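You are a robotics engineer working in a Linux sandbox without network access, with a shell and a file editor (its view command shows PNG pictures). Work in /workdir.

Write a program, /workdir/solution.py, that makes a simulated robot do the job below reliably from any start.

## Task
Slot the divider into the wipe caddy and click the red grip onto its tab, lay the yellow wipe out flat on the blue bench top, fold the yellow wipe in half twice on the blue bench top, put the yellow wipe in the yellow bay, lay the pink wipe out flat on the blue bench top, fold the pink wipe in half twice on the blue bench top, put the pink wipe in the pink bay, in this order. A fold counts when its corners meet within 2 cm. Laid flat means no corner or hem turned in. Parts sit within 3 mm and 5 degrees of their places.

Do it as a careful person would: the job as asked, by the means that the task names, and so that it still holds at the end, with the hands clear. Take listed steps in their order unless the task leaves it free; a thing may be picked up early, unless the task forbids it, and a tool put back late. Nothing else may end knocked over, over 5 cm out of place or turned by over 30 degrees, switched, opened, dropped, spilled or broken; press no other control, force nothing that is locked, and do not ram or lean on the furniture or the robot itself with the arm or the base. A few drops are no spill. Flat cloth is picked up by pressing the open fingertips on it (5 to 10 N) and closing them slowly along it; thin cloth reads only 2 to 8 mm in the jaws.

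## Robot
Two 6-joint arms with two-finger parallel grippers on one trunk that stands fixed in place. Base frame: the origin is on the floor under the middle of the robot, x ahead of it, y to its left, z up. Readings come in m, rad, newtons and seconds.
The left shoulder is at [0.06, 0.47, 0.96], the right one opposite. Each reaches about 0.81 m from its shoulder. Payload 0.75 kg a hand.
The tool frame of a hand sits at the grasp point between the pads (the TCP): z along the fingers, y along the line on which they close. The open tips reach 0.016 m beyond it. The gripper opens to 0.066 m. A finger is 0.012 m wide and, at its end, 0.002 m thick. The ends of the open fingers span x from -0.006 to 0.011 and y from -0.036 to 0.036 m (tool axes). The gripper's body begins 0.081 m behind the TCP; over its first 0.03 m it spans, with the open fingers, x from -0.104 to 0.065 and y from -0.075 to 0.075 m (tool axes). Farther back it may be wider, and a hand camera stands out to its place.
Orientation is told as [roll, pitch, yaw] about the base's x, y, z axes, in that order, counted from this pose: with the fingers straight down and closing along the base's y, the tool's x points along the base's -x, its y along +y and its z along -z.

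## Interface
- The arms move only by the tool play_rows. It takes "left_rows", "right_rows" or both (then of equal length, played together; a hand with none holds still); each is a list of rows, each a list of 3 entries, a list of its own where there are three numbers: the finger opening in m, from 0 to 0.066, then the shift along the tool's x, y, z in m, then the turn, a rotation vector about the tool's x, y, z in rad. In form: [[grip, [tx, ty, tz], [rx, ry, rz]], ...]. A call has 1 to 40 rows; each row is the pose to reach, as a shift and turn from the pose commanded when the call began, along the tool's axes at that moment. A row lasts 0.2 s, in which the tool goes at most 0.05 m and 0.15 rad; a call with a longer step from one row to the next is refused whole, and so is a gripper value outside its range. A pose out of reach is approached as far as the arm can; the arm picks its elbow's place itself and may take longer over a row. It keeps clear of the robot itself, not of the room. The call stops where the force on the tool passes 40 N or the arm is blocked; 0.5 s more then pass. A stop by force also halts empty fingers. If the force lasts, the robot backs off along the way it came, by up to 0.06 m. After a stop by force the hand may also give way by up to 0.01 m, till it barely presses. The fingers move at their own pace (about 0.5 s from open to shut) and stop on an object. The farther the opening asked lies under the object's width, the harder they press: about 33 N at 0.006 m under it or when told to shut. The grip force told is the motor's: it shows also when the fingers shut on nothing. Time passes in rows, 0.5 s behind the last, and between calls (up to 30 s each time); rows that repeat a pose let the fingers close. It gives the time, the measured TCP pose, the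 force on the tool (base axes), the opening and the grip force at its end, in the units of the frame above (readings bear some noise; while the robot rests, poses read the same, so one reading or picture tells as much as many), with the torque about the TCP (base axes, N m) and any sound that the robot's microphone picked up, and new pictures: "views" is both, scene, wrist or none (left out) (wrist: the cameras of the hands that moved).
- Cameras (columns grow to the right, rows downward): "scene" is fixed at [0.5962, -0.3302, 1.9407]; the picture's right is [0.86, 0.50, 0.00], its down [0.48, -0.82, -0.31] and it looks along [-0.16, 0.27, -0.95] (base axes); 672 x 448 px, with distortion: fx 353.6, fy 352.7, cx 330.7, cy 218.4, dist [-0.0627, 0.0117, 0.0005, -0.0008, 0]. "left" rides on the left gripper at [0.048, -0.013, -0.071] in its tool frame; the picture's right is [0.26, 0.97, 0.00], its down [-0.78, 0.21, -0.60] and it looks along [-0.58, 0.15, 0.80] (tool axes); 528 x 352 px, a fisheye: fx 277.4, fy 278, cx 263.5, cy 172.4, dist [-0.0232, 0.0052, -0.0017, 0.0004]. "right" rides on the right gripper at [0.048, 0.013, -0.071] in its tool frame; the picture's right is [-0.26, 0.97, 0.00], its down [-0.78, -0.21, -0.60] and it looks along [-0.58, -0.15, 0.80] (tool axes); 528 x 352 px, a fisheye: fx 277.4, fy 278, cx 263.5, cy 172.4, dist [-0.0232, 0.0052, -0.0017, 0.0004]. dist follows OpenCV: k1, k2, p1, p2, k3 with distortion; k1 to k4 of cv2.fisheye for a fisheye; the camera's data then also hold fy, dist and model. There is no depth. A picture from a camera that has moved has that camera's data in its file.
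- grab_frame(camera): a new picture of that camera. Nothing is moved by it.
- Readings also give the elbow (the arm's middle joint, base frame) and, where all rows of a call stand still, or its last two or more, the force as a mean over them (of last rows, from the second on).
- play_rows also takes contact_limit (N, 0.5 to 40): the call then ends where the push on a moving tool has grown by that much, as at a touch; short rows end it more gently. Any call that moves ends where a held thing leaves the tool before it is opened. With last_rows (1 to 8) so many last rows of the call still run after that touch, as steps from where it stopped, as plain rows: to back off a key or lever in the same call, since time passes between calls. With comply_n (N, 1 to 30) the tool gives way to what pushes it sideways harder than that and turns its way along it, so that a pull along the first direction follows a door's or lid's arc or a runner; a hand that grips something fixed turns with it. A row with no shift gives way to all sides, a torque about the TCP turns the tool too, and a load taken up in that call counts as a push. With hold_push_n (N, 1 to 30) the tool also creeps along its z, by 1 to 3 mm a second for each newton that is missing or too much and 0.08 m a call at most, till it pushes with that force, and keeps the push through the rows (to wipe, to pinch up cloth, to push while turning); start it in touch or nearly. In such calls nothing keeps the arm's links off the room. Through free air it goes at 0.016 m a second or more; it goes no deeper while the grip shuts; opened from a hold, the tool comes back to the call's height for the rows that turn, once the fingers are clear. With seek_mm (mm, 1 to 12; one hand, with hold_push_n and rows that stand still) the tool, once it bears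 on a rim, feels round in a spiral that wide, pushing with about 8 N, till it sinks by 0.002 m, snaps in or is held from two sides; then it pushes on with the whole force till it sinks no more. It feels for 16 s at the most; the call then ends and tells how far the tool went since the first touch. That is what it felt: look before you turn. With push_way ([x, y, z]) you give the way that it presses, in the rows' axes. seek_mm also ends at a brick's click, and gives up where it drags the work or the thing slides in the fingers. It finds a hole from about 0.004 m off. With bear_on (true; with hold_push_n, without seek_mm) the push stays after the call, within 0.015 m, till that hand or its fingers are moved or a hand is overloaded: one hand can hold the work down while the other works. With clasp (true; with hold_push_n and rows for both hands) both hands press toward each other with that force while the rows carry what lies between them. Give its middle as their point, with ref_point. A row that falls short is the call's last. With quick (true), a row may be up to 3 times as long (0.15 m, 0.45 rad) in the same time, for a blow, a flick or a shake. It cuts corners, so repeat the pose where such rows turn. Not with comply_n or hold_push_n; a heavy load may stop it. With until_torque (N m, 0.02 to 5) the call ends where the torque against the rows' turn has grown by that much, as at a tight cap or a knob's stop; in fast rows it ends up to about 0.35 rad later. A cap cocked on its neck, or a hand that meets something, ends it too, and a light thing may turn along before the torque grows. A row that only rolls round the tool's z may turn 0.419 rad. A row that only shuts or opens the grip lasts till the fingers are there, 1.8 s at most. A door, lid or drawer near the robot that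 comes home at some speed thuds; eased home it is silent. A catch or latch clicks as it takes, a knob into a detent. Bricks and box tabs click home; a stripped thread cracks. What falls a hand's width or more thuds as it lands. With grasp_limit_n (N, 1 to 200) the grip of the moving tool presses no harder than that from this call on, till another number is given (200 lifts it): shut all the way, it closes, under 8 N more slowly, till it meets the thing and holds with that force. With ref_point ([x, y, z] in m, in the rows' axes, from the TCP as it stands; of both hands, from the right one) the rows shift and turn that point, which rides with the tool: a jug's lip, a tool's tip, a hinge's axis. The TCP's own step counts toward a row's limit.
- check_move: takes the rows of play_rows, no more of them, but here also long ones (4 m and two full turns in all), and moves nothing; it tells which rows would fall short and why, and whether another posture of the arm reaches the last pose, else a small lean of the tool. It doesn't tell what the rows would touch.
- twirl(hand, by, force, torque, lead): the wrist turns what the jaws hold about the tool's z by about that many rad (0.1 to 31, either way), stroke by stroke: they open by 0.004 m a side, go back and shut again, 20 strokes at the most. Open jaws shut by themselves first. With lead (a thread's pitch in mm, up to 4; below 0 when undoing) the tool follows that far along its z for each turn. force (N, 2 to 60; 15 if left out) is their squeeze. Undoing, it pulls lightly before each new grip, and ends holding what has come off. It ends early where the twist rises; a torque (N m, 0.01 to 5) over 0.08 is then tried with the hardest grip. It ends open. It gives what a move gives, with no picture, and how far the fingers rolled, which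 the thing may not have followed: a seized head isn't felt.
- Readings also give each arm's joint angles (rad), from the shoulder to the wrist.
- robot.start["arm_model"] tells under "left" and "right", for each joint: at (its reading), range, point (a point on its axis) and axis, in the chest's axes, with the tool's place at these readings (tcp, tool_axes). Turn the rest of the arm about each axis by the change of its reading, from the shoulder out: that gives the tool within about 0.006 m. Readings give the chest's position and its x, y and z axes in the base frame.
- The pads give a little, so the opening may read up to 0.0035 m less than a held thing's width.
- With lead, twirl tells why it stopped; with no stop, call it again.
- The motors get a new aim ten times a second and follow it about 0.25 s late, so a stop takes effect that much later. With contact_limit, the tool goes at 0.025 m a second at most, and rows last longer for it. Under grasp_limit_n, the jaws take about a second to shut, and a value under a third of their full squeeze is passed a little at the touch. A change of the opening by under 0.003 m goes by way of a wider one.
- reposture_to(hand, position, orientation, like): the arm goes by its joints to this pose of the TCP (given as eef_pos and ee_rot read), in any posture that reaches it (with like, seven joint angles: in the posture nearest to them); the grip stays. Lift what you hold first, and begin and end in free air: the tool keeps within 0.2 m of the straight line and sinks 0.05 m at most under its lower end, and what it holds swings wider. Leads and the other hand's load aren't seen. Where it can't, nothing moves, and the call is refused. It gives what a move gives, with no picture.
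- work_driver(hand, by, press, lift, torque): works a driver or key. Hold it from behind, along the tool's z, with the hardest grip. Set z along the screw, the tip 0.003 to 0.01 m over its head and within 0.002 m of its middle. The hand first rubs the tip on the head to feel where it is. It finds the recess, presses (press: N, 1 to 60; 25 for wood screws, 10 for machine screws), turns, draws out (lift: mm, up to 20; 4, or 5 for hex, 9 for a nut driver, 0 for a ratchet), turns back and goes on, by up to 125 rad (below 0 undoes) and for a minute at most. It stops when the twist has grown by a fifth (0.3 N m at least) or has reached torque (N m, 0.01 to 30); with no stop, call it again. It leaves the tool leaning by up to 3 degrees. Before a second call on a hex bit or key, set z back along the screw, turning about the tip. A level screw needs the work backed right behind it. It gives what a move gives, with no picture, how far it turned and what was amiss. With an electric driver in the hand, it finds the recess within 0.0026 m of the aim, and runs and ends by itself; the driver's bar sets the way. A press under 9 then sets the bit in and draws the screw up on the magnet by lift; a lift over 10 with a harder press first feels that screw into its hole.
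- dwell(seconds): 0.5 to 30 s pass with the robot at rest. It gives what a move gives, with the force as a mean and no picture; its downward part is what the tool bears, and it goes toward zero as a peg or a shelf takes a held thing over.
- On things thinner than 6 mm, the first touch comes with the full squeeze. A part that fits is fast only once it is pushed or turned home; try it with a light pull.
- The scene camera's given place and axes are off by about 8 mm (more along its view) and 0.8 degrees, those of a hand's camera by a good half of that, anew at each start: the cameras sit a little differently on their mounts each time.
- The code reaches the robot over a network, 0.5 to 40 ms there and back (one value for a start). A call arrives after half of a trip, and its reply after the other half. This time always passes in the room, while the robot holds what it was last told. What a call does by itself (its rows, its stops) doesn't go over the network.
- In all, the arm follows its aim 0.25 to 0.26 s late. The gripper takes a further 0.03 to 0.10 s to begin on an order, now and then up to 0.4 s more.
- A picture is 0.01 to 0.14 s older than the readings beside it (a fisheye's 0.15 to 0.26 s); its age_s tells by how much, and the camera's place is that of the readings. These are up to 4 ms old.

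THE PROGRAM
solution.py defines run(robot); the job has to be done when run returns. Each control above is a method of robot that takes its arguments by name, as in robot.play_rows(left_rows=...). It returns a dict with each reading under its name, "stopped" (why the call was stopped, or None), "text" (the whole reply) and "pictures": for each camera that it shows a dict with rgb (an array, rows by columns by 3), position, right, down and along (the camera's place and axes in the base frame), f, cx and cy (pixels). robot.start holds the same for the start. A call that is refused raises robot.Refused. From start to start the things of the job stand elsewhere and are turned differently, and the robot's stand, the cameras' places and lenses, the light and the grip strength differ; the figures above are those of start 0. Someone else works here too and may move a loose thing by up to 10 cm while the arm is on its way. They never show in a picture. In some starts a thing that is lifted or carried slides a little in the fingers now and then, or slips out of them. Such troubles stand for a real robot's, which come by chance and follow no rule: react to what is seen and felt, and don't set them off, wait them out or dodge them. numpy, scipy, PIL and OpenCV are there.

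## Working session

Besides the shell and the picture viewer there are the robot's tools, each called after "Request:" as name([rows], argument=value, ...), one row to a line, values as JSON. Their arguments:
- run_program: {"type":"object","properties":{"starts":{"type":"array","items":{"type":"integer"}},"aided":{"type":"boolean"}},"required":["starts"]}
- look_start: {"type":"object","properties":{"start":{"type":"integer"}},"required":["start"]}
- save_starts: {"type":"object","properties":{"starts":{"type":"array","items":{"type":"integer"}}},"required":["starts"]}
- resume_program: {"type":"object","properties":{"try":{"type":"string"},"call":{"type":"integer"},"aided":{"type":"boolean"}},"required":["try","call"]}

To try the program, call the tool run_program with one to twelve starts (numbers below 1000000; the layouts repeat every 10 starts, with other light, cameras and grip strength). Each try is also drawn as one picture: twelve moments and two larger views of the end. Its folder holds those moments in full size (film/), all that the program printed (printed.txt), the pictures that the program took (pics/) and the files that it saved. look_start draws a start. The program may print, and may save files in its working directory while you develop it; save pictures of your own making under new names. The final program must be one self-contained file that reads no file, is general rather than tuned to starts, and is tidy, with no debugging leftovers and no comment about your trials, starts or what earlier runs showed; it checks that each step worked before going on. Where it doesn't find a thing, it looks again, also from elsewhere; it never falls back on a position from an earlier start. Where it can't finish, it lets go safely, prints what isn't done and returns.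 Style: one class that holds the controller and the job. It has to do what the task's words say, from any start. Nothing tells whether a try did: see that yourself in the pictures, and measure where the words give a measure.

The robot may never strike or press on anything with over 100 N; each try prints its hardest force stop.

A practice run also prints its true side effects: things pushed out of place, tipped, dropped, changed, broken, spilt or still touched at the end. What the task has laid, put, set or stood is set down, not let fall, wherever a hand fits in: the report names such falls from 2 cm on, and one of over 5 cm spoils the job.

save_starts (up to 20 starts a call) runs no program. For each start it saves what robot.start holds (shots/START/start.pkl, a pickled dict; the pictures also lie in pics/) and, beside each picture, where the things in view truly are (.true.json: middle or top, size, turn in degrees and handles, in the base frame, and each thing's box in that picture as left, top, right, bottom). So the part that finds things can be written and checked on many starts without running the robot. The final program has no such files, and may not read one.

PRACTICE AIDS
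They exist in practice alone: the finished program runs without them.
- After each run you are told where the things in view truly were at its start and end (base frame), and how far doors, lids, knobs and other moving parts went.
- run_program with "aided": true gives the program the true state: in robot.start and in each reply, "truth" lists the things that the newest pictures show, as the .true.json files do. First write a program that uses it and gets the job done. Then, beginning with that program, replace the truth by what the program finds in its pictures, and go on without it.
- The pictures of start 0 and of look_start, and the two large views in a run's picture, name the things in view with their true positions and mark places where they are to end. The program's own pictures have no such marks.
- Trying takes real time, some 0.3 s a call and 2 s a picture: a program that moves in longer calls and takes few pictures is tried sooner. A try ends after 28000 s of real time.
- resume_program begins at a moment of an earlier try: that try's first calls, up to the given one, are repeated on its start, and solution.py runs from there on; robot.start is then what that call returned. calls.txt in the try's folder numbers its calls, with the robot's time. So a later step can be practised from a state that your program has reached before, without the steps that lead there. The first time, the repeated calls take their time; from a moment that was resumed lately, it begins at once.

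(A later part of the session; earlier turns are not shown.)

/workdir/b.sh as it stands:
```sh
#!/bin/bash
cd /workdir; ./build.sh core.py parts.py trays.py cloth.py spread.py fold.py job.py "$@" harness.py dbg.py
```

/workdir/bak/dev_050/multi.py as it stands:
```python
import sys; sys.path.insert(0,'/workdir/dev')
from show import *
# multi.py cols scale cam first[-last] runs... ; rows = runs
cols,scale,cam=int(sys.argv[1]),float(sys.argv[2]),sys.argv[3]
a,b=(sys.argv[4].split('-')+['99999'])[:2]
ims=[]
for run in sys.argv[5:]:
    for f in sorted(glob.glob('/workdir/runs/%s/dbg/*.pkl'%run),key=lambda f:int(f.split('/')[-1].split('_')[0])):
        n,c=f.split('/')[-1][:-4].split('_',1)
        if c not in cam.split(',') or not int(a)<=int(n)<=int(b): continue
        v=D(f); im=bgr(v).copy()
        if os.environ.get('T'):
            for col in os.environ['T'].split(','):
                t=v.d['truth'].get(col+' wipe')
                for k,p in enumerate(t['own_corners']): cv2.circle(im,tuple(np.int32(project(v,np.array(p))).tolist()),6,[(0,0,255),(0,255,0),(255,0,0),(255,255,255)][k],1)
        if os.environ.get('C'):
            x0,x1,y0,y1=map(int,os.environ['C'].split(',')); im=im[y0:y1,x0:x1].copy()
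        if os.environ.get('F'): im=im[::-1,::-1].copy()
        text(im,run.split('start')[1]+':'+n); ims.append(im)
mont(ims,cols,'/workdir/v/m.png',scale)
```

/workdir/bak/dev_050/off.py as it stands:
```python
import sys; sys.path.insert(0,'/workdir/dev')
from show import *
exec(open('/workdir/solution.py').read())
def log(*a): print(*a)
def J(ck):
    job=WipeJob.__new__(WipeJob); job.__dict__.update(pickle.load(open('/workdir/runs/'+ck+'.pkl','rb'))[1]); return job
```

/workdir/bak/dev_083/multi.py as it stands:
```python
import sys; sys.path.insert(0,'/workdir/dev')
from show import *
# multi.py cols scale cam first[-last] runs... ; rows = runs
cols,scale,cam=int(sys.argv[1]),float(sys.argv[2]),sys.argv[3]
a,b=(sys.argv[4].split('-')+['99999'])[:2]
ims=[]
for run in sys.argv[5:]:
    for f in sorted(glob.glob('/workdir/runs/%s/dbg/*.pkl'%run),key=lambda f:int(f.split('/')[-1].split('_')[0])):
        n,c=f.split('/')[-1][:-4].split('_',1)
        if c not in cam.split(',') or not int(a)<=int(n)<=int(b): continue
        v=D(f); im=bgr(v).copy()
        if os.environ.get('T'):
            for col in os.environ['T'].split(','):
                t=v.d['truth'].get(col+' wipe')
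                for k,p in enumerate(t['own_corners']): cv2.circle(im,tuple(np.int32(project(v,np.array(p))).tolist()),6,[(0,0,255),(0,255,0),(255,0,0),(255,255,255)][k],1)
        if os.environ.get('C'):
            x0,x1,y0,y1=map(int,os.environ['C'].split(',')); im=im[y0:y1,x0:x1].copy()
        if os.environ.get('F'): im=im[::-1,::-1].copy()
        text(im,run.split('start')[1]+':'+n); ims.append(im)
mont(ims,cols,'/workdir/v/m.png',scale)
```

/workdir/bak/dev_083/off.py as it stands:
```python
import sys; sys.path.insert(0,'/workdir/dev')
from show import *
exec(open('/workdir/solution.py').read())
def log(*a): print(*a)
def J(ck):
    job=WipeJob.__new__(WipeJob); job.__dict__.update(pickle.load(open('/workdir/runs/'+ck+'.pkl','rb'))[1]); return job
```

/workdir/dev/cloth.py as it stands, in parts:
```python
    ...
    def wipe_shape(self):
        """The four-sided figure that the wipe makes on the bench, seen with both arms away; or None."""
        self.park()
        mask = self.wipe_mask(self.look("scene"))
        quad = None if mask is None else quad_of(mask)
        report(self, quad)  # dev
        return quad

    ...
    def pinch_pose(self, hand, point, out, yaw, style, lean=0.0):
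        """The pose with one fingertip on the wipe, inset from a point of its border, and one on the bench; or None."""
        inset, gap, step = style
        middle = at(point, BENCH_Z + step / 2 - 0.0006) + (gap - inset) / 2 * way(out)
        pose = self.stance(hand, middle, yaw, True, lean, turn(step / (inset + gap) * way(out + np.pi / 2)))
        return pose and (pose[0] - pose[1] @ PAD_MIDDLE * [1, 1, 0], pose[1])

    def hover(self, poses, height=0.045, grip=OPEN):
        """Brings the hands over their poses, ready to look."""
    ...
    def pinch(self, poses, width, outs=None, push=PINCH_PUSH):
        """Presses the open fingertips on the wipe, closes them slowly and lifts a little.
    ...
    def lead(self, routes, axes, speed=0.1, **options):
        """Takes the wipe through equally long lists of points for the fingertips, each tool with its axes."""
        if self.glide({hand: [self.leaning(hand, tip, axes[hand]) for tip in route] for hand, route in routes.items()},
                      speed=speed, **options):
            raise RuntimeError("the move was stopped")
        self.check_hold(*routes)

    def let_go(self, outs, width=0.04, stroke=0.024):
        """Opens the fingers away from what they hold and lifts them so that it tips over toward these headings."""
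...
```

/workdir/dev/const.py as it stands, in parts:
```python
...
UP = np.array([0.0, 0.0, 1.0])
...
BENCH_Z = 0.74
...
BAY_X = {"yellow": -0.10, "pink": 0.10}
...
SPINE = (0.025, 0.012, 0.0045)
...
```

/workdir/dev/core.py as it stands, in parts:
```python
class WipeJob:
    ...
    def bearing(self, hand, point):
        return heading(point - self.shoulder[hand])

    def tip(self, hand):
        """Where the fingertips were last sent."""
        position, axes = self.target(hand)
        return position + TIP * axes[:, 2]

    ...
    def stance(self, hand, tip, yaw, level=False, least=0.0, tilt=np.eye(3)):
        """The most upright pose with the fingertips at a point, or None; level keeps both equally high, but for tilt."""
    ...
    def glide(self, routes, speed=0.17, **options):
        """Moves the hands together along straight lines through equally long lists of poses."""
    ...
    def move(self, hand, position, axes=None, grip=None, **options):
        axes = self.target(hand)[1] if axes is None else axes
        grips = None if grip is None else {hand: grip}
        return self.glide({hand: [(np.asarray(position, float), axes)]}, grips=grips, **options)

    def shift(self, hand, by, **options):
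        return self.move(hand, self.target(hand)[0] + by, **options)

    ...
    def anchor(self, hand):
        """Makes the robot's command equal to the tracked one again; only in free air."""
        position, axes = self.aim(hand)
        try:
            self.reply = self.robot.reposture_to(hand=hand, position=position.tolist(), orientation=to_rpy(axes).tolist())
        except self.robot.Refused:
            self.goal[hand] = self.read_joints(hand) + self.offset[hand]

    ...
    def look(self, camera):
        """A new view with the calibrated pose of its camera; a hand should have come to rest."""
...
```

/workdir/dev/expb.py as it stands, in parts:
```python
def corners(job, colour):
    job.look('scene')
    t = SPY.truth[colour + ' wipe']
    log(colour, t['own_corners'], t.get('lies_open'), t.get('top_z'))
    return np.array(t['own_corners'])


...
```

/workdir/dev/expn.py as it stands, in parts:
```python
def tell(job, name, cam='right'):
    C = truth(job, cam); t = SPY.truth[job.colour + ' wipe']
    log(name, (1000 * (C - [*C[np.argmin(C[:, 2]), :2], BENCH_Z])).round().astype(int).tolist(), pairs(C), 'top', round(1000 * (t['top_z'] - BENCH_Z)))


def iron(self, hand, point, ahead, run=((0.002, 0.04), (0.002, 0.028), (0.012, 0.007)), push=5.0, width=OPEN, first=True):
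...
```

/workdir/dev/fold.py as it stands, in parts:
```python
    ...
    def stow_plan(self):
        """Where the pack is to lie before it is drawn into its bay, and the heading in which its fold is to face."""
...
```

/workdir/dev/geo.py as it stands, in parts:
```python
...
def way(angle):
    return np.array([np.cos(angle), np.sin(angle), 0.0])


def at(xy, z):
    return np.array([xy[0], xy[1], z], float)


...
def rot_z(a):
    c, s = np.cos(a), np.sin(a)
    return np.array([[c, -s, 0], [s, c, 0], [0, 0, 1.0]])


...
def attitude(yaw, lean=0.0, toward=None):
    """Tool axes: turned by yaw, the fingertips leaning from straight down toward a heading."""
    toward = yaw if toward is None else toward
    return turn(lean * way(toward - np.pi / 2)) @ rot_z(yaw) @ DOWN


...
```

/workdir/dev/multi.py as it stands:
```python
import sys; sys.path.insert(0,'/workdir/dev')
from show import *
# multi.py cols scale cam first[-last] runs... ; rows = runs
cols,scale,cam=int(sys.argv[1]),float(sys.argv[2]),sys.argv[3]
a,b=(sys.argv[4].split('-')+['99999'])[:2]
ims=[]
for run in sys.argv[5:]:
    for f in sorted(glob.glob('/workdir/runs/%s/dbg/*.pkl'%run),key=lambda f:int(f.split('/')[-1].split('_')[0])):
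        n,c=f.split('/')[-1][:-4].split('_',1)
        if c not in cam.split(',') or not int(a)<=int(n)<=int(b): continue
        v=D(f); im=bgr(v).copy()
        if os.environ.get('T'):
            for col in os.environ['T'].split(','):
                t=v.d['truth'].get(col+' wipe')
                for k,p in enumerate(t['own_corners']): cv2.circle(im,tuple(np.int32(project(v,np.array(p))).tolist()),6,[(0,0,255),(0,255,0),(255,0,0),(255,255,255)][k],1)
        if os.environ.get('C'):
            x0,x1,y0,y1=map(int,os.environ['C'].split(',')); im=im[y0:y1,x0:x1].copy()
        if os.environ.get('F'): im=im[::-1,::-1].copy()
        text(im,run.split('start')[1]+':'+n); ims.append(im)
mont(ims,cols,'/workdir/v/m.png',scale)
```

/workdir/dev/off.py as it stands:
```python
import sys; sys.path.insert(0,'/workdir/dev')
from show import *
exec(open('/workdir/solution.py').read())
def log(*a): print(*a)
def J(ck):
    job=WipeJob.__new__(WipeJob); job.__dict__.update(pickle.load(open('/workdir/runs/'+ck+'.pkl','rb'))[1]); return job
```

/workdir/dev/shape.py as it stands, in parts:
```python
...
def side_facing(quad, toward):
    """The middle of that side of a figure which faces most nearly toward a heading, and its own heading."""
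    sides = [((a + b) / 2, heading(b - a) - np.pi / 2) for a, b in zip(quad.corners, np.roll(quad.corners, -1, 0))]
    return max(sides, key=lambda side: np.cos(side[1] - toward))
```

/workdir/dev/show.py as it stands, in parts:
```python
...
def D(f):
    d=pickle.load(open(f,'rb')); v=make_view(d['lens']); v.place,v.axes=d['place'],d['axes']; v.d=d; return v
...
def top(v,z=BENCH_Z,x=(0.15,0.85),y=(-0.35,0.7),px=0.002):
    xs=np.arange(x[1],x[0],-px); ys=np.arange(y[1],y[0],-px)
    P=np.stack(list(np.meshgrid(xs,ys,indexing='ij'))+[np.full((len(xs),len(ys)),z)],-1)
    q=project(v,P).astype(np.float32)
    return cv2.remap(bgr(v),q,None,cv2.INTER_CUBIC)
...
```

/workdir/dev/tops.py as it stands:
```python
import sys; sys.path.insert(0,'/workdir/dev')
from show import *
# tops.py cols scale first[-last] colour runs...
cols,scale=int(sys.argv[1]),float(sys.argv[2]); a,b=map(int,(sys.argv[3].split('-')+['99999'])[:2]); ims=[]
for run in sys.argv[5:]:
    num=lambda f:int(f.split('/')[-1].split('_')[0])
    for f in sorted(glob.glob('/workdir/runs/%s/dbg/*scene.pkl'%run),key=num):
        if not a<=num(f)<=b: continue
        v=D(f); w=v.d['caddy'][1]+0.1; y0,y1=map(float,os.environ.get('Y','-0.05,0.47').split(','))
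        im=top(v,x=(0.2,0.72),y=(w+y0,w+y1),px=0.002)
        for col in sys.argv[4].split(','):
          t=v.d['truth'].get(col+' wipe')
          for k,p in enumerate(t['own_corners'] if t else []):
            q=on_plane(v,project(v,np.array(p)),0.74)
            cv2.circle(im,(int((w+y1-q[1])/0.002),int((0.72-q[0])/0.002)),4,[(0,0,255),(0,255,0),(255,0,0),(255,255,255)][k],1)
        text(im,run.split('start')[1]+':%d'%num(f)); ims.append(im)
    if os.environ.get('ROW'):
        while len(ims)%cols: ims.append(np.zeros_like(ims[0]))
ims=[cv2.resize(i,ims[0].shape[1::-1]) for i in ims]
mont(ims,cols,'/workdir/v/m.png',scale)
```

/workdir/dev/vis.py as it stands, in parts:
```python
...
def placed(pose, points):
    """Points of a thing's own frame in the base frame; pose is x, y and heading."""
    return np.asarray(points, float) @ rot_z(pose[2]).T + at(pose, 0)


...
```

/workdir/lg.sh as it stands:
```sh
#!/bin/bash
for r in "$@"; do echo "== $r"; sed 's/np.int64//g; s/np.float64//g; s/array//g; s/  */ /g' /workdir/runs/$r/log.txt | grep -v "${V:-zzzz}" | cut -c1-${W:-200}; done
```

```bash
cd /workdir; V='trays\|room\|TEXT\|CHECK\|resumed\|corner\|ironed' W=170 ./lg.sh $(ls runs | tail -3)
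```

```text
== 089_start2
[237 423s 30r] at 0.0021 [[120, -25, -72], [-7, 3, 33], [-18, 4, 12], [117, -27, -74]]
[244 428s 45r] folded [[3, 2, 3], [-64, 3, 35], [-106, 7, 19], [0, 0, 1]] xy 109 3d 110 top 35
[246 433s 56r] STATE yellow [[539, -46, 3], [472, -45, 35], [430, -41, 19], [536, -48, 1]] open 0.29 top 35 sides [4, 74, 45, 108] xy 109 3d 110
[246 433s 56r] QUAD ([[383, -72], [544, -46], [519, 91], [360, 79]], 'sides', [163, 140, 159, 153], 'gaps', [7, 4, 1, 10], 'bends', [1, 2, 5, 2])
[252 444s 74r] iron [[3, 1, 3], [-64, 2, 35], [-106, 6, 20], [0, 0, 1]] xy 109 3d 110 top 35
== 090_start2
[238 425s 42r] at 0.0021 [[75, -28, -32], [-8, 8, 33], [-8, 24, 13], [72, -29, -34]]
[245 430s 58r] folded [[3, 2, 3], [-4, 14, 12], [-23, 4, 40], [0, 0, 1]] xy 26 3d 45 top 40
[247 435s 66r] STATE yellow [[544, -44, 3], [537, -32, 12], [518, -42, 40], [541, -46, 1]] open 0.26 top 40 sides [4, 17, 35, 45] xy 26 3d 45
[247 435s 66r] QUAD ([[402, -71], [549, -45], [521, 94], [379, 76]], 'sides', [149, 141, 143, 148], 'gaps', [5, 4, 2, 5], 'bends', [1, 2, 1, 1])
[253 448s 90r] iron [[3, 2, 3], [-4, 14, 12], [-23, 5, 40], [0, 0, 1]] xy 26 3d 46 top 40
== 091_start2
[250 447s 13r] STATE yellow [[541, -46, 2], [539, -36, 14], [532, -37, 23], [538, -48, 1]] open 0.27 top 23 sides [4, 16, 11, 25] xy 13 3d 25
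[250 447s 13r] QUAD ([[400, -69], [544, -47], [520, 102], [378, 76]], 'sides', [146, 151, 145, 146], 'gaps', [2, 3, 10, 3], 'bends', [1, 2, 1, 1])
[256 457s 33r] pat 0.014 6.0 [[3, 2, 2], [2, 14, 10], [-3, 8, 13], [0, 0, 1]] xy 14 3d 17 top 15
[260 468s 64r] pat 0.014 18.0 [[3, 2, 2], [2, 14, 10], [-3, 8, 12], [0, 0, 1]] xy 14 3d 17 top 14
[264 473s 80r] pat 0.028 12.0 [[3, 2, 2], [2, 14, 10], [-3, 9, 13], [0, 0, 1]] xy 14 3d 17 top 14
[268 478s 99r] stroke [[3, 2, 2], [1, 14, 10], [-3, 8, 13], [0, 0, 1]] xy 14 3d 17 top 14
```

```bash
cd /workdir; Y=-0.22,0.3 python3 dev/tops.py 3 2.0 458-488 pink 086_start2; python3 - <<'E'
exec(open('/workdir/dev/off.py').read())
import cv2
ims=[cv2.resize(top(D('/workdir/runs/086_start2/dbg/%d_scene.pkl'%n),x=(0.33,0.88),y=(-0.32,0.28),px=0.0012),None,fx=1,fy=1) for n in (458,473,488)]
cv2.imwrite('/workdir/v/m.png',np.hstack(ims))
job=J('086_start2/ck_458'); print(job.stow_plan(), job.trays, job.caddy, job.wall)
E
```

```text
(array([0.5919, 0.0276, 0.74  ]), np.float64(-1.4701561455155219)) {'white': array([0.3993, 0.4802, 1.3614]), 'black': array([ 0.7301,  0.1143, -1.5708])} [ 0.5093 -0.1995  0.0006] -0.09942053805815676
```

View /workdir/v/m.png

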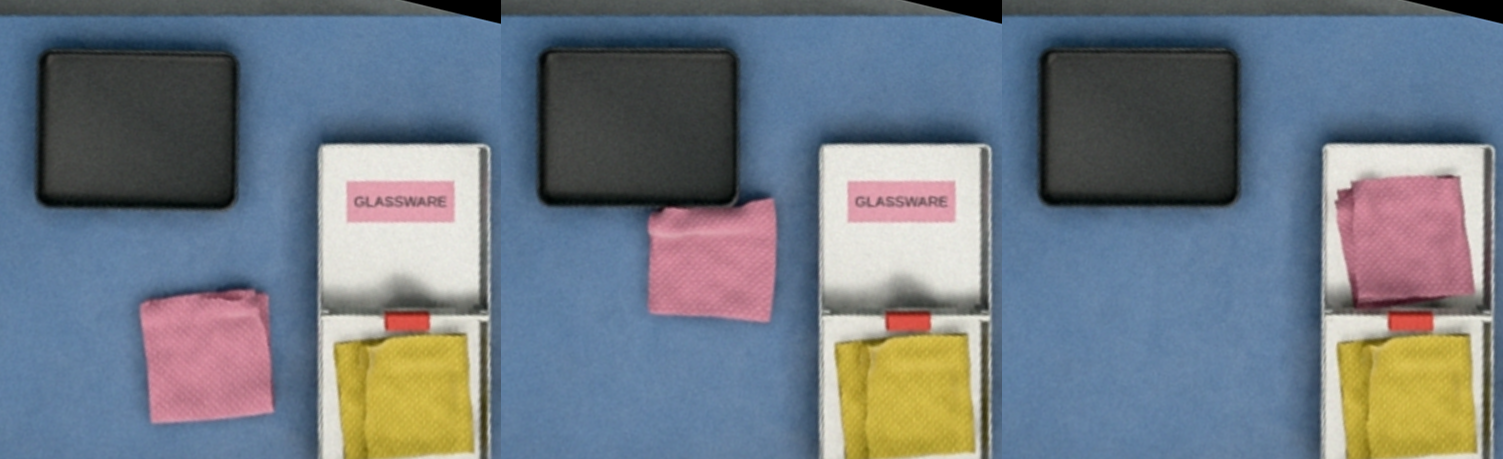

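```bash
cd /workdir; cat >> dev/expn.py <<'E'


def stereo(job, centre, hand='right'):
    yaw = job.bearing(hand, centre)
    for k, (a, b) in enumerate(((0, 0), (0.0, 0.02), (0.02, 0.02), (0.02, -0.03))):
        pose = job.stance(hand, at(centre, BENCH_Z + 0.11) + rot_z(yaw) @ [0.035 + a, b, 0], yaw)
        if k == 0: job.hover({hand: pose}, 0.0)
        else: job.move(hand, pose[0] + 0, hold=3)
        job.look(hand)


def brush(job, c, out, hand='right'):
    poses = [job.stance(hand, at(c, BENCH_Z + z) - s * way(out), out + np.pi * (np.cos(out - job.bearing(hand, c)) < -0.3)) for s, z in ((0.06, 0.05), (0.03, 0.022), (0.014, 0.006))]
    job.hover({hand: poses[0]}, 0.01, 0.0)
    job.glide({hand: poses[:2]}, speed=0.08)
    job.glide({hand: poses[2:]}, pushes={hand: 6.0}, speed=0.05, hold=2)
    job.shift(hand, 0.04 * UP, speed=0.1, hold=2); tell(job, 'brushed')


def stow2(self, pack, colour, rim=((0.15, 0.16), (0.10, 0.145), (0.05, 0.11), (0.0, 0.07), (-0.04, 0.04), (-0.06, 0.015))):
    fold, out = side_facing(pack, np.pi)
    route = [placed(self.caddy, [BAY_X[colour], y, BENCH_Z + z]) for y, z in rim]
    pose = self.pinch_pose("right", fold, out, out + np.pi / 2, SPINE)
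    self.hover({"right": pose})
    self.pinch({"right": pose}, SPINE[0] + SPINE[1], {"right": out})
    self.lead({"right": [at(self.tip("right") - 0.03 * way(out), BENCH_Z + 0.17)]}, {"right": pose[1]}, speed=0.1, hold=2)
    tell(self, 'hang')
    self.lead({"right": route[:1]}, {"right": attitude(self.caddy[2])}, speed=0.12, hold=2)
    self.lead({"right": route[1:]}, {"right": attitude(self.caddy[2])}, speed=0.08, hold=1)
    tell(self, 'in bay')
    self.let_go({"right": self.caddy[2] - np.pi / 2}, 0.02, 0.004)
    self.anchor('right'); tell(self, 'let go')
E
cat > cmd.txt <<'E'
q = job.wipe_shape(); stereo(job, q.corners.mean(0))
brush(job, q.corners[1], q.outs[1])
q = job.wipe_shape(); stereo(job, q.corners.mean(0))
stow2(job, q, 'pink'); q = job.wipe_shape()
fold, out = side_facing(q, -np.pi / 2)
iron(job, 'right', fold + 0.004 * UP, out + np.pi)
q = job.wipe_shape(); stereo(job, q.corners.mean(0))
E
./b.sh expn.py
```

```text
(no output)
```

Request:
resume_program(try="090_start2", call=247, aided=true)

```text
start 2: the program ran to its end; ended at 541 s after 63 calls; force stops 0; side effects: wp pink tub was pushed out of place; picture: runs/092_start2/film.png
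truly, at the start (base frame, m): divider middle [0.445, -0.375, 0.779], turned -23.0 degrees; red grip middle [0.424, -0.472, 0.751], turned 1.0 degrees; yellow wipe middle [0.394, 0.458, 0.766], its own corners [[0.377, 0.579, 0.747], [0.38, 0.465, 0.745], [0.498, 0.38, 0.771], [0.34, 0.498, 0.751]], 19% lying open; blue bench top top [0.56, 0.1, 0.74], turned -90.0 degrees; yellow bay top [0.405, -0.2, 0.744], turned -90.0 degrees; pink wipe middle [0.617, 0.46, 0.758], its own corners [[0.64, 0.537, 0.741], [0.575, 0.464, 0.741], [0.584, 0.322, 0.744], [0.732, 0.508, 0.741]], 32% lying open; pink bay top [0.605, -0.2, 0.744], turned -90.0 degrees; white wash tray middle [0.399, 0.481, 0.752], turned -102.0 degrees; black wash tray middle [0.465, 0.099, 0.752], turned -10.0 degrees; wipe caddy middle [0.505, -0.2, 0.76], turned -90.0 degrees
truly, at the end (base frame, m): divider middle [0.506, -0.199, 0.777], turned 90.0 degrees; red grip middle [0.506, -0.199, 0.807], turned 91.0 degrees; yellow wipe middle [0.589, -0.177, 0.758], its own corners [[0.589, -0.066, 0.77], [0.588, -0.07, 0.778], [0.677, -0.148, 0.748], [0.628, -0.124, 0.745]], 28% lying open; blue bench top top [0.56, 0.1, 0.74], turned -90.0 degrees; yellow bay top [0.405, -0.2, 0.744], turned -90.0 degrees; pink wipe middle [0.617, 0.46, 0.758], its own corners [[0.64, 0.537, 0.741], [0.575, 0.464, 0.741], [0.584, 0.322, 0.744], [0.732, 0.508, 0.741]], 32% lying open; pink bay top [0.605, -0.2, 0.744], turned -90.0 degrees; wipe caddy middle [0.505, -0.2, 0.76], turned -90.0 degrees; divider rest middle [0.444, -0.375, 0.752], turned -22.0 degrees; black wash tray middle [0.722, 0.114, 0.752], turned -91.0 degrees; white wash tray middle [0.4, 0.481, 0.752], turned -102.0 degrees
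```

```bash
cd /workdir; R=$(ls runs | tail -1); V='trays\|room\|CHECK' W=170 ./lg.sh $R;  F=1 T=yellow python3 dev/multi.py 5 0.6 right,left 230-999 $R
```

```text
== 092_start2
[0 435s 0r] resumed ['/workdir/runs/090_start2/ck_247.pkl'] ((0.000300000000000078), '/workdir/runs/090_start2/ck_247.pkl')
[250 447s 18r] STATE yellow [[544, -44, 3], [537, -32, 12], [518, -42, 40], [541, -46, 1]] open 0.26 top 40 sides [4, 17, 35, 45] xy 26 3d 45
[250 447s 18r] QUAD ([[402, -71], [549, -45], [521, 94], [379, 75]], 'sides', [149, 142, 143, 148], 'gaps', [4, 4, 2, 5], 'bends', [1, 2, 1, 1])
[251 453s 25r] TEXT ['right hand out of reach, approached as far as the arm can: row 22 (row 22: the arm is stretched; short by 0.012 m and 0.017 rad)']
[265 468s 64r] brushed [[3, 2, 3], [-1, 23, 5], [-13, -9, 12], [0, 0, 1]] xy 34 3d 35 top 25
[267 473s 72r] STATE yellow [[551, -46, 3], [547, -25, 5], [535, -57, 12], [548, -48, 1]] open 0.26 top 25 sides [4, 21, 35, 19] xy 34 3d 35
[267 473s 72r] QUAD ([[410, -76], [557, -48], [525, 92], [384, 70]], 'sides', [150, 143, 143, 148], 'gaps', [4, 5, 2, 4], 'bends', [1, 2, 1, 1])
[279 492s 103r] down {'right': ([-0.7, -2.4, 1.3], (0.12))}
[282 496s 128r] pinched [0.0019]
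[284 499s 144r] hang [[0, 0, 1], [7, 21, 1], [49, 1, 50], [-20, 3, 3]] xy 69 3d 84 top 169
[287 507s 194r] in bay [[-39, 59, 27], [-40, 54, 35], [48, -26, 8], [0, 0, 5]] xy 122 3d 123 top 58
[291 511s 212r] let go [[-39, 61, 31], [-40, 56, 39], [49, -26, 8], [0, 0, 5]] xy 124 3d 126 top 55
[293 516s 221r] STATE yellow [[589, -66, 31], [588, -71, 39], [677, -153, 8], [628, -127, 5]] open 0.28 top 55 sides [77, 9, 125, 56] xy 124 3d 126
[293 516s 221r] QUAD ([[531, -264], [662, -284], [676, -176], [533, -7]], 'sides', [133, 109, 222, 257], 'gaps', [18, 7, 1, 79], 'bends', [5, 1, 25, 24])
[297 525s 242r] ironed [ 1.8 -4.2 -1.4]
[299 527s 253r] iron [[-39, 58, 30], [-40, 54, 38], [49, -24, 8], [0, 0, 5]] xy 120 3d 122 top 56
[301 532s 262r] STATE yellow [[589, -66, 30], [588, -70, 38], [677, -148, 8], [628, -124, 5]] open 0.28 top 56 sides [74, 9, 122, 55] xy 120 3d 122
[301 532s 262r] QUAD ([[532, -261], [667, -283], [676, -169], [532, -13]], 'sides', [137, 115, 212, 248], 'gaps', [19, 11, 0, 73], 'bends', [10, 1, 22, 23])
```

View /workdir/v/m.png

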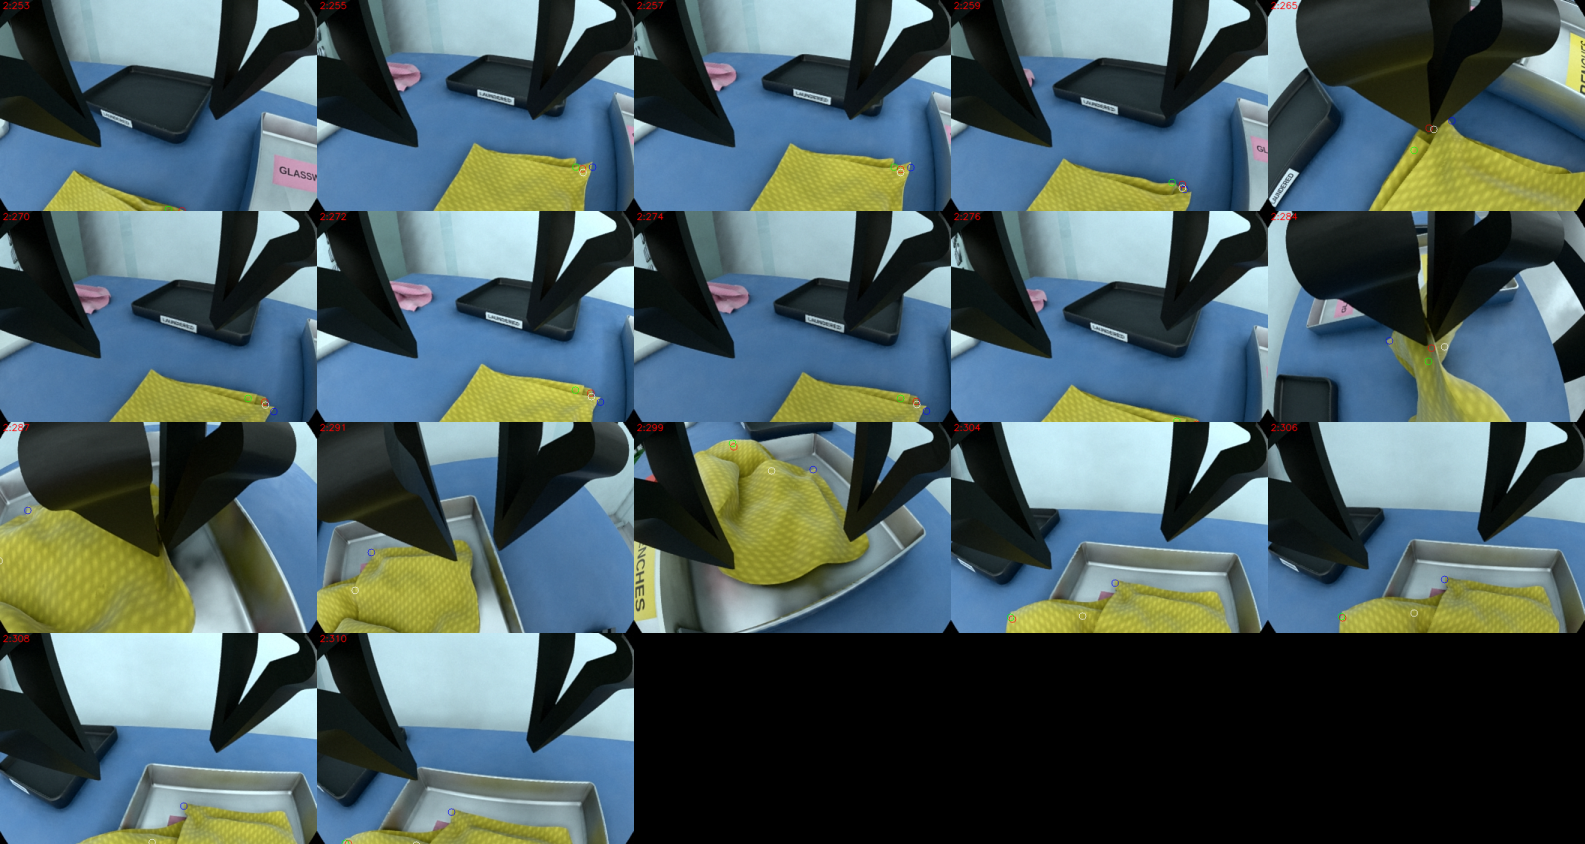

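```bash
cd /workdir; python3 - <<'E'
import re
s=open('dev/expn.py').read()
s=s.replace("def stow2(self, pack, colour, rim=","def stow2(self, pack, colour, style=SPINE, push=7.0, rim=")
s=s.replace("""    pose = self.pinch_pose("right", fold, out, out + np.pi / 2, SPINE)
    self.hover({"right": pose})
    self.pinch({"right": pose}, SPINE[0] + SPINE[1], {"right": out})
    self.lead({"right": [at(self.tip("right") - 0.03""","""    pose = self.pinch_pose("right", fold, out, out + np.pi / 2, style)
    self.hover({"right": pose})
    self.pinch({"right": pose}, style[0] + style[1], {"right": out}, push)
    tell(self, 'pinched')
    self.lead({"right": [at(self.tip("right") - 0.03""")
s=s.replace("""def stereo(job, centre, hand='right'):
    yaw = job.bearing(hand, centre)
    for k, (a, b) in enumerate(((0, 0), (0.0, 0.02), (0.02, 0.02), (0.02, -0.03))):
        pose = job.stance(hand, at(centre, BENCH_Z + 0.11) + rot_z(yaw) @ [0.035 + a, b, 0], yaw)
        if k == 0: job.hover({hand: pose}, 0.0)
        else: job.move(hand, pose[0] + 0, hold=3)
        job.look(hand)
""","""def stereo(job, centre, hand='right'):
    yaw = job.bearing(hand, centre)
    for k, (a, b) in enumerate(((0, -0.025), (0.0, 0.0), (0.0, 0.025), (-0.02, 0.0))):
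        pose = job.stance(hand, at(centre, BENCH_Z + 0.085) + rot_z(yaw) @ [-0.02 + a, b, 0], yaw)
        if k == 0: job.hover({hand: pose}, 0.0)
        else: job.move(hand, *pose, hold=3)
        job.look(hand)
""")
open('dev/expn.py','w').write(s)
E
cat > cmd.txt <<'E'
q = job.wipe_shape(); stereo(job, q.corners.mean(0))
stow2(job, q, 'pink', (0.026, 0.007, 0.0085), 10.0); q = job.wipe_shape()
fold, out = side_facing(q, -np.pi / 2)
iron(job, 'right', fold + 0.004 * UP, out + np.pi)
E
./b.sh expn.py
```

```text
(no output)
```

Request:
resume_program(try="091_start2", call=268, aided=true)

```text
start 2: the program ran to its end; ended at 478 s after 1 calls; force stops 0; side effects: wp pink tub was pushed out of place; picture: runs/093_start2/film.png
truly, at the start (base frame, m): divider middle [0.445, -0.375, 0.779], turned -23.0 degrees; red grip middle [0.424, -0.472, 0.751], turned 1.0 degrees; yellow wipe middle [0.394, 0.458, 0.766], its own corners [[0.377, 0.579, 0.747], [0.38, 0.465, 0.745], [0.498, 0.38, 0.771], [0.34, 0.498, 0.751]], 19% lying open; blue bench top top [0.56, 0.1, 0.74], turned -90.0 degrees; yellow bay top [0.405, -0.2, 0.744], turned -90.0 degrees; pink wipe middle [0.617, 0.46, 0.758], its own corners [[0.64, 0.537, 0.741], [0.575, 0.464, 0.741], [0.584, 0.322, 0.744], [0.732, 0.508, 0.741]], 32% lying open; pink bay top [0.605, -0.2, 0.744], turned -90.0 degrees; white wash tray middle [0.399, 0.481, 0.752], turned -102.0 degrees; black wash tray middle [0.465, 0.099, 0.752], turned -10.0 degrees; wipe caddy middle [0.505, -0.2, 0.76], turned -90.0 degrees
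truly, at the end (base frame, m): divider middle [0.506, -0.2, 0.777], turned 90.0 degrees; red grip middle [0.506, -0.2, 0.807], turned 91.0 degrees; yellow wipe middle [0.504, -0.003, 0.744], its own corners [[0.594, -0.052, 0.742], [0.592, -0.04, 0.75], [0.588, -0.046, 0.753], [0.591, -0.054, 0.741]], 27% lying open; blue bench top top [0.56, 0.1, 0.74], turned -90.0 degrees; yellow bay top [0.405, -0.2, 0.744], turned -90.0 degrees; pink wipe middle [0.617, 0.46, 0.758], its own corners [[0.64, 0.537, 0.741], [0.575, 0.464, 0.741], [0.584, 0.322, 0.744], [0.732, 0.508, 0.741]], 32% lying open; pink bay top [0.605, -0.2, 0.744], turned -90.0 degrees; wipe caddy middle [0.505, -0.2, 0.76], turned -90.0 degrees; black wash tray middle [0.722, 0.114, 0.752], turned -91.0 degrees; divider rest middle [0.444, -0.375, 0.752], turned -22.0 degrees; white wash tray middle [0.4, 0.481, 0.752], turned -102.0 degrees
```

```bash
cd /workdir; R=$(ls runs | tail -1); V='trays\|room\|CHECK' W=170 ./lg.sh $R;  F=1 T=yellow python3 dev/multi.py 5 0.6 right,left 0-999 $R
```

```text
== 093_start2
[0 478s 0r] resumed ['/workdir/runs/025_start7/ck_186.pkl'] ((0.4885), '/workdir/runs/084_start1/ck_238.pkl')
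[187 478s 1r] STATE yellow [[594, -52, 2], [592, -40, 10], [588, -46, 13], [591, -54, 1]] open 0.27 top 14 sides [4, 15, 8, 15] xy 14 3d 17
[187 478s 1r] QUAD None
[187 478s 1r] Traceback (most recent call last):
 File "solution.py", line 2093, in run
 exec(open('/workdir/cmd.txt').read(), {**globals(), 'job': job, 'start': start})
 ~~~~^^^^^^^^^^^^^^^^^^^^^^^^^^^^^^^^^^^^^^^^^^^^^^^^^^^^^^^^^^^^^^^^^^^^^^^^^^^^
 File "<string>", line 1, in <module>
AttributeError: 'NoneType' object has no attribute 'corners'
Traceback (most recent call last):
  File "/workdir/dev/multi.py", line 20, in <module>
    mont(ims,cols,'/workdir/v/m.png',scale)
    ~~~~^^^^^^^^^^^^^^^^^^^^^^^^^^^^^^^^^^^
  File "/workdir/mont.py", line 5, in mont
    h=max(i.shape[0] for i in ims); w=max(i.shape[1] for i in ims)
ValueError: max() iterable argument is empty
```

View /workdir/v/m.png

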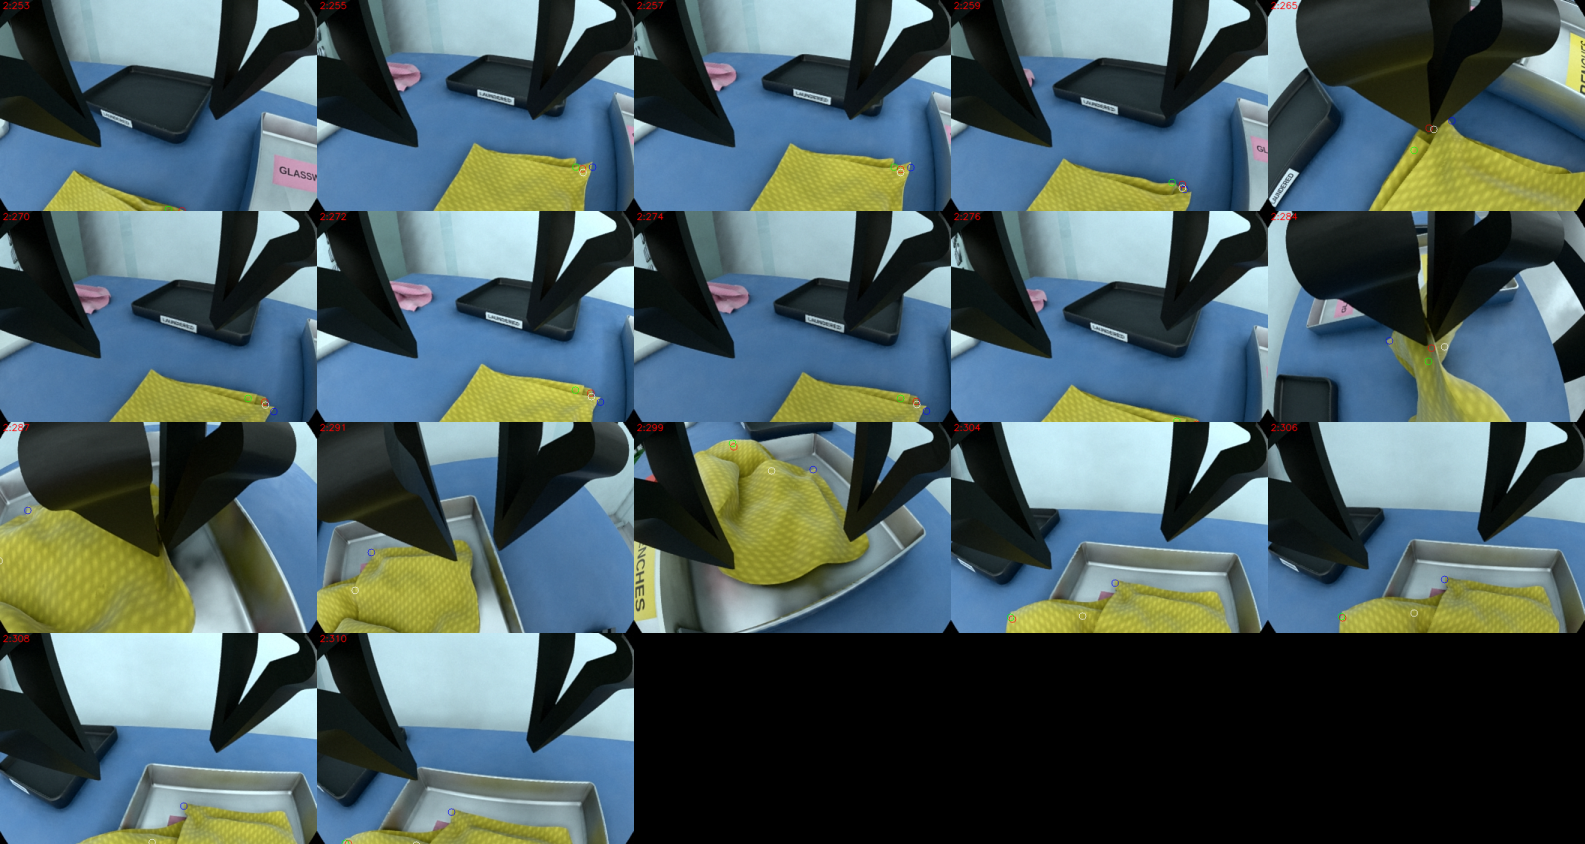

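```bash
cd /workdir; ls; wc -l dev/*.py; cat b.sh; cat cmd.txt; cat resume.txt
```

```text
b.sh
bak
build.sh
ck.sh
cks.txt
cmd.txt
dev
last.sh
lg.sh
mont.py
pics
resume.txt
runs
sh.sh
shots
solution.py
start0
v
    31 dev/base.py
   130 dev/cloth.py
    73 dev/cloth_old.py
    87 dev/const.py
   402 dev/core.py
    60 dev/dbg.py
    56 dev/exp1.py
   123 dev/exp10.py
    82 dev/exp11.py
    50 dev/exp2.py
    25 dev/exp3.py
    34 dev/exp4.py
    25 dev/exp5.py
     9 dev/exp6.py
     8 dev/exp7.py
    38 dev/exp8.py
    31 dev/exp9.py
   118 dev/expb.py
    62 dev/expf.py
   102 dev/expn.py
    21 dev/expp.py
   479 dev/expt.py
   145 dev/fold.py
   109 dev/geo.py
    93 dev/harness.py
    34 dev/job.py
    20 dev/multi.py
     6 dev/off.py
   135 dev/parts.py
     7 dev/pl.py
    73 dev/pvis.py
    74 dev/shape.py
    23 dev/sheet.py
    32 dev/show.py
   230 dev/spread.py
   198 dev/spread_084.py
   156 dev/spread_old.py
    38 dev/t_cam.py
    12 dev/t_err.py
    28 dev/t_err2.py
    20 dev/t_err3.py
    27 dev/t_err4.py
    15 dev/t_far.py
    13 dev/t_far2.py
    39 dev/t_finger.py
    17 dev/t_k.py
    20 dev/t_lag.py
    14 dev/t_span.py
    21 dev/t_tray.py
    18 dev/tools.py
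    20 dev/tops.py
   111 dev/trays.py
    10 dev/trk.py
   310 dev/vis.py
  4114 total
#!/bin/bash
cd /workdir; ./build.sh core.py parts.py trays.py cloth.py spread.py fold.py job.py "$@" harness.py dbg.py
q = job.wipe_shape(); stereo(job, q.corners.mean(0))
stow2(job, q, 'pink', (0.026, 0.007, 0.0085), 10.0); q = job.wipe_shape()
fold, out = side_facing(q, -np.pi / 2)
iron(job, 'right', fold + 0.004 * UP, out + np.pi)
/workdir/runs/025_start7/ck_186.pkl
```

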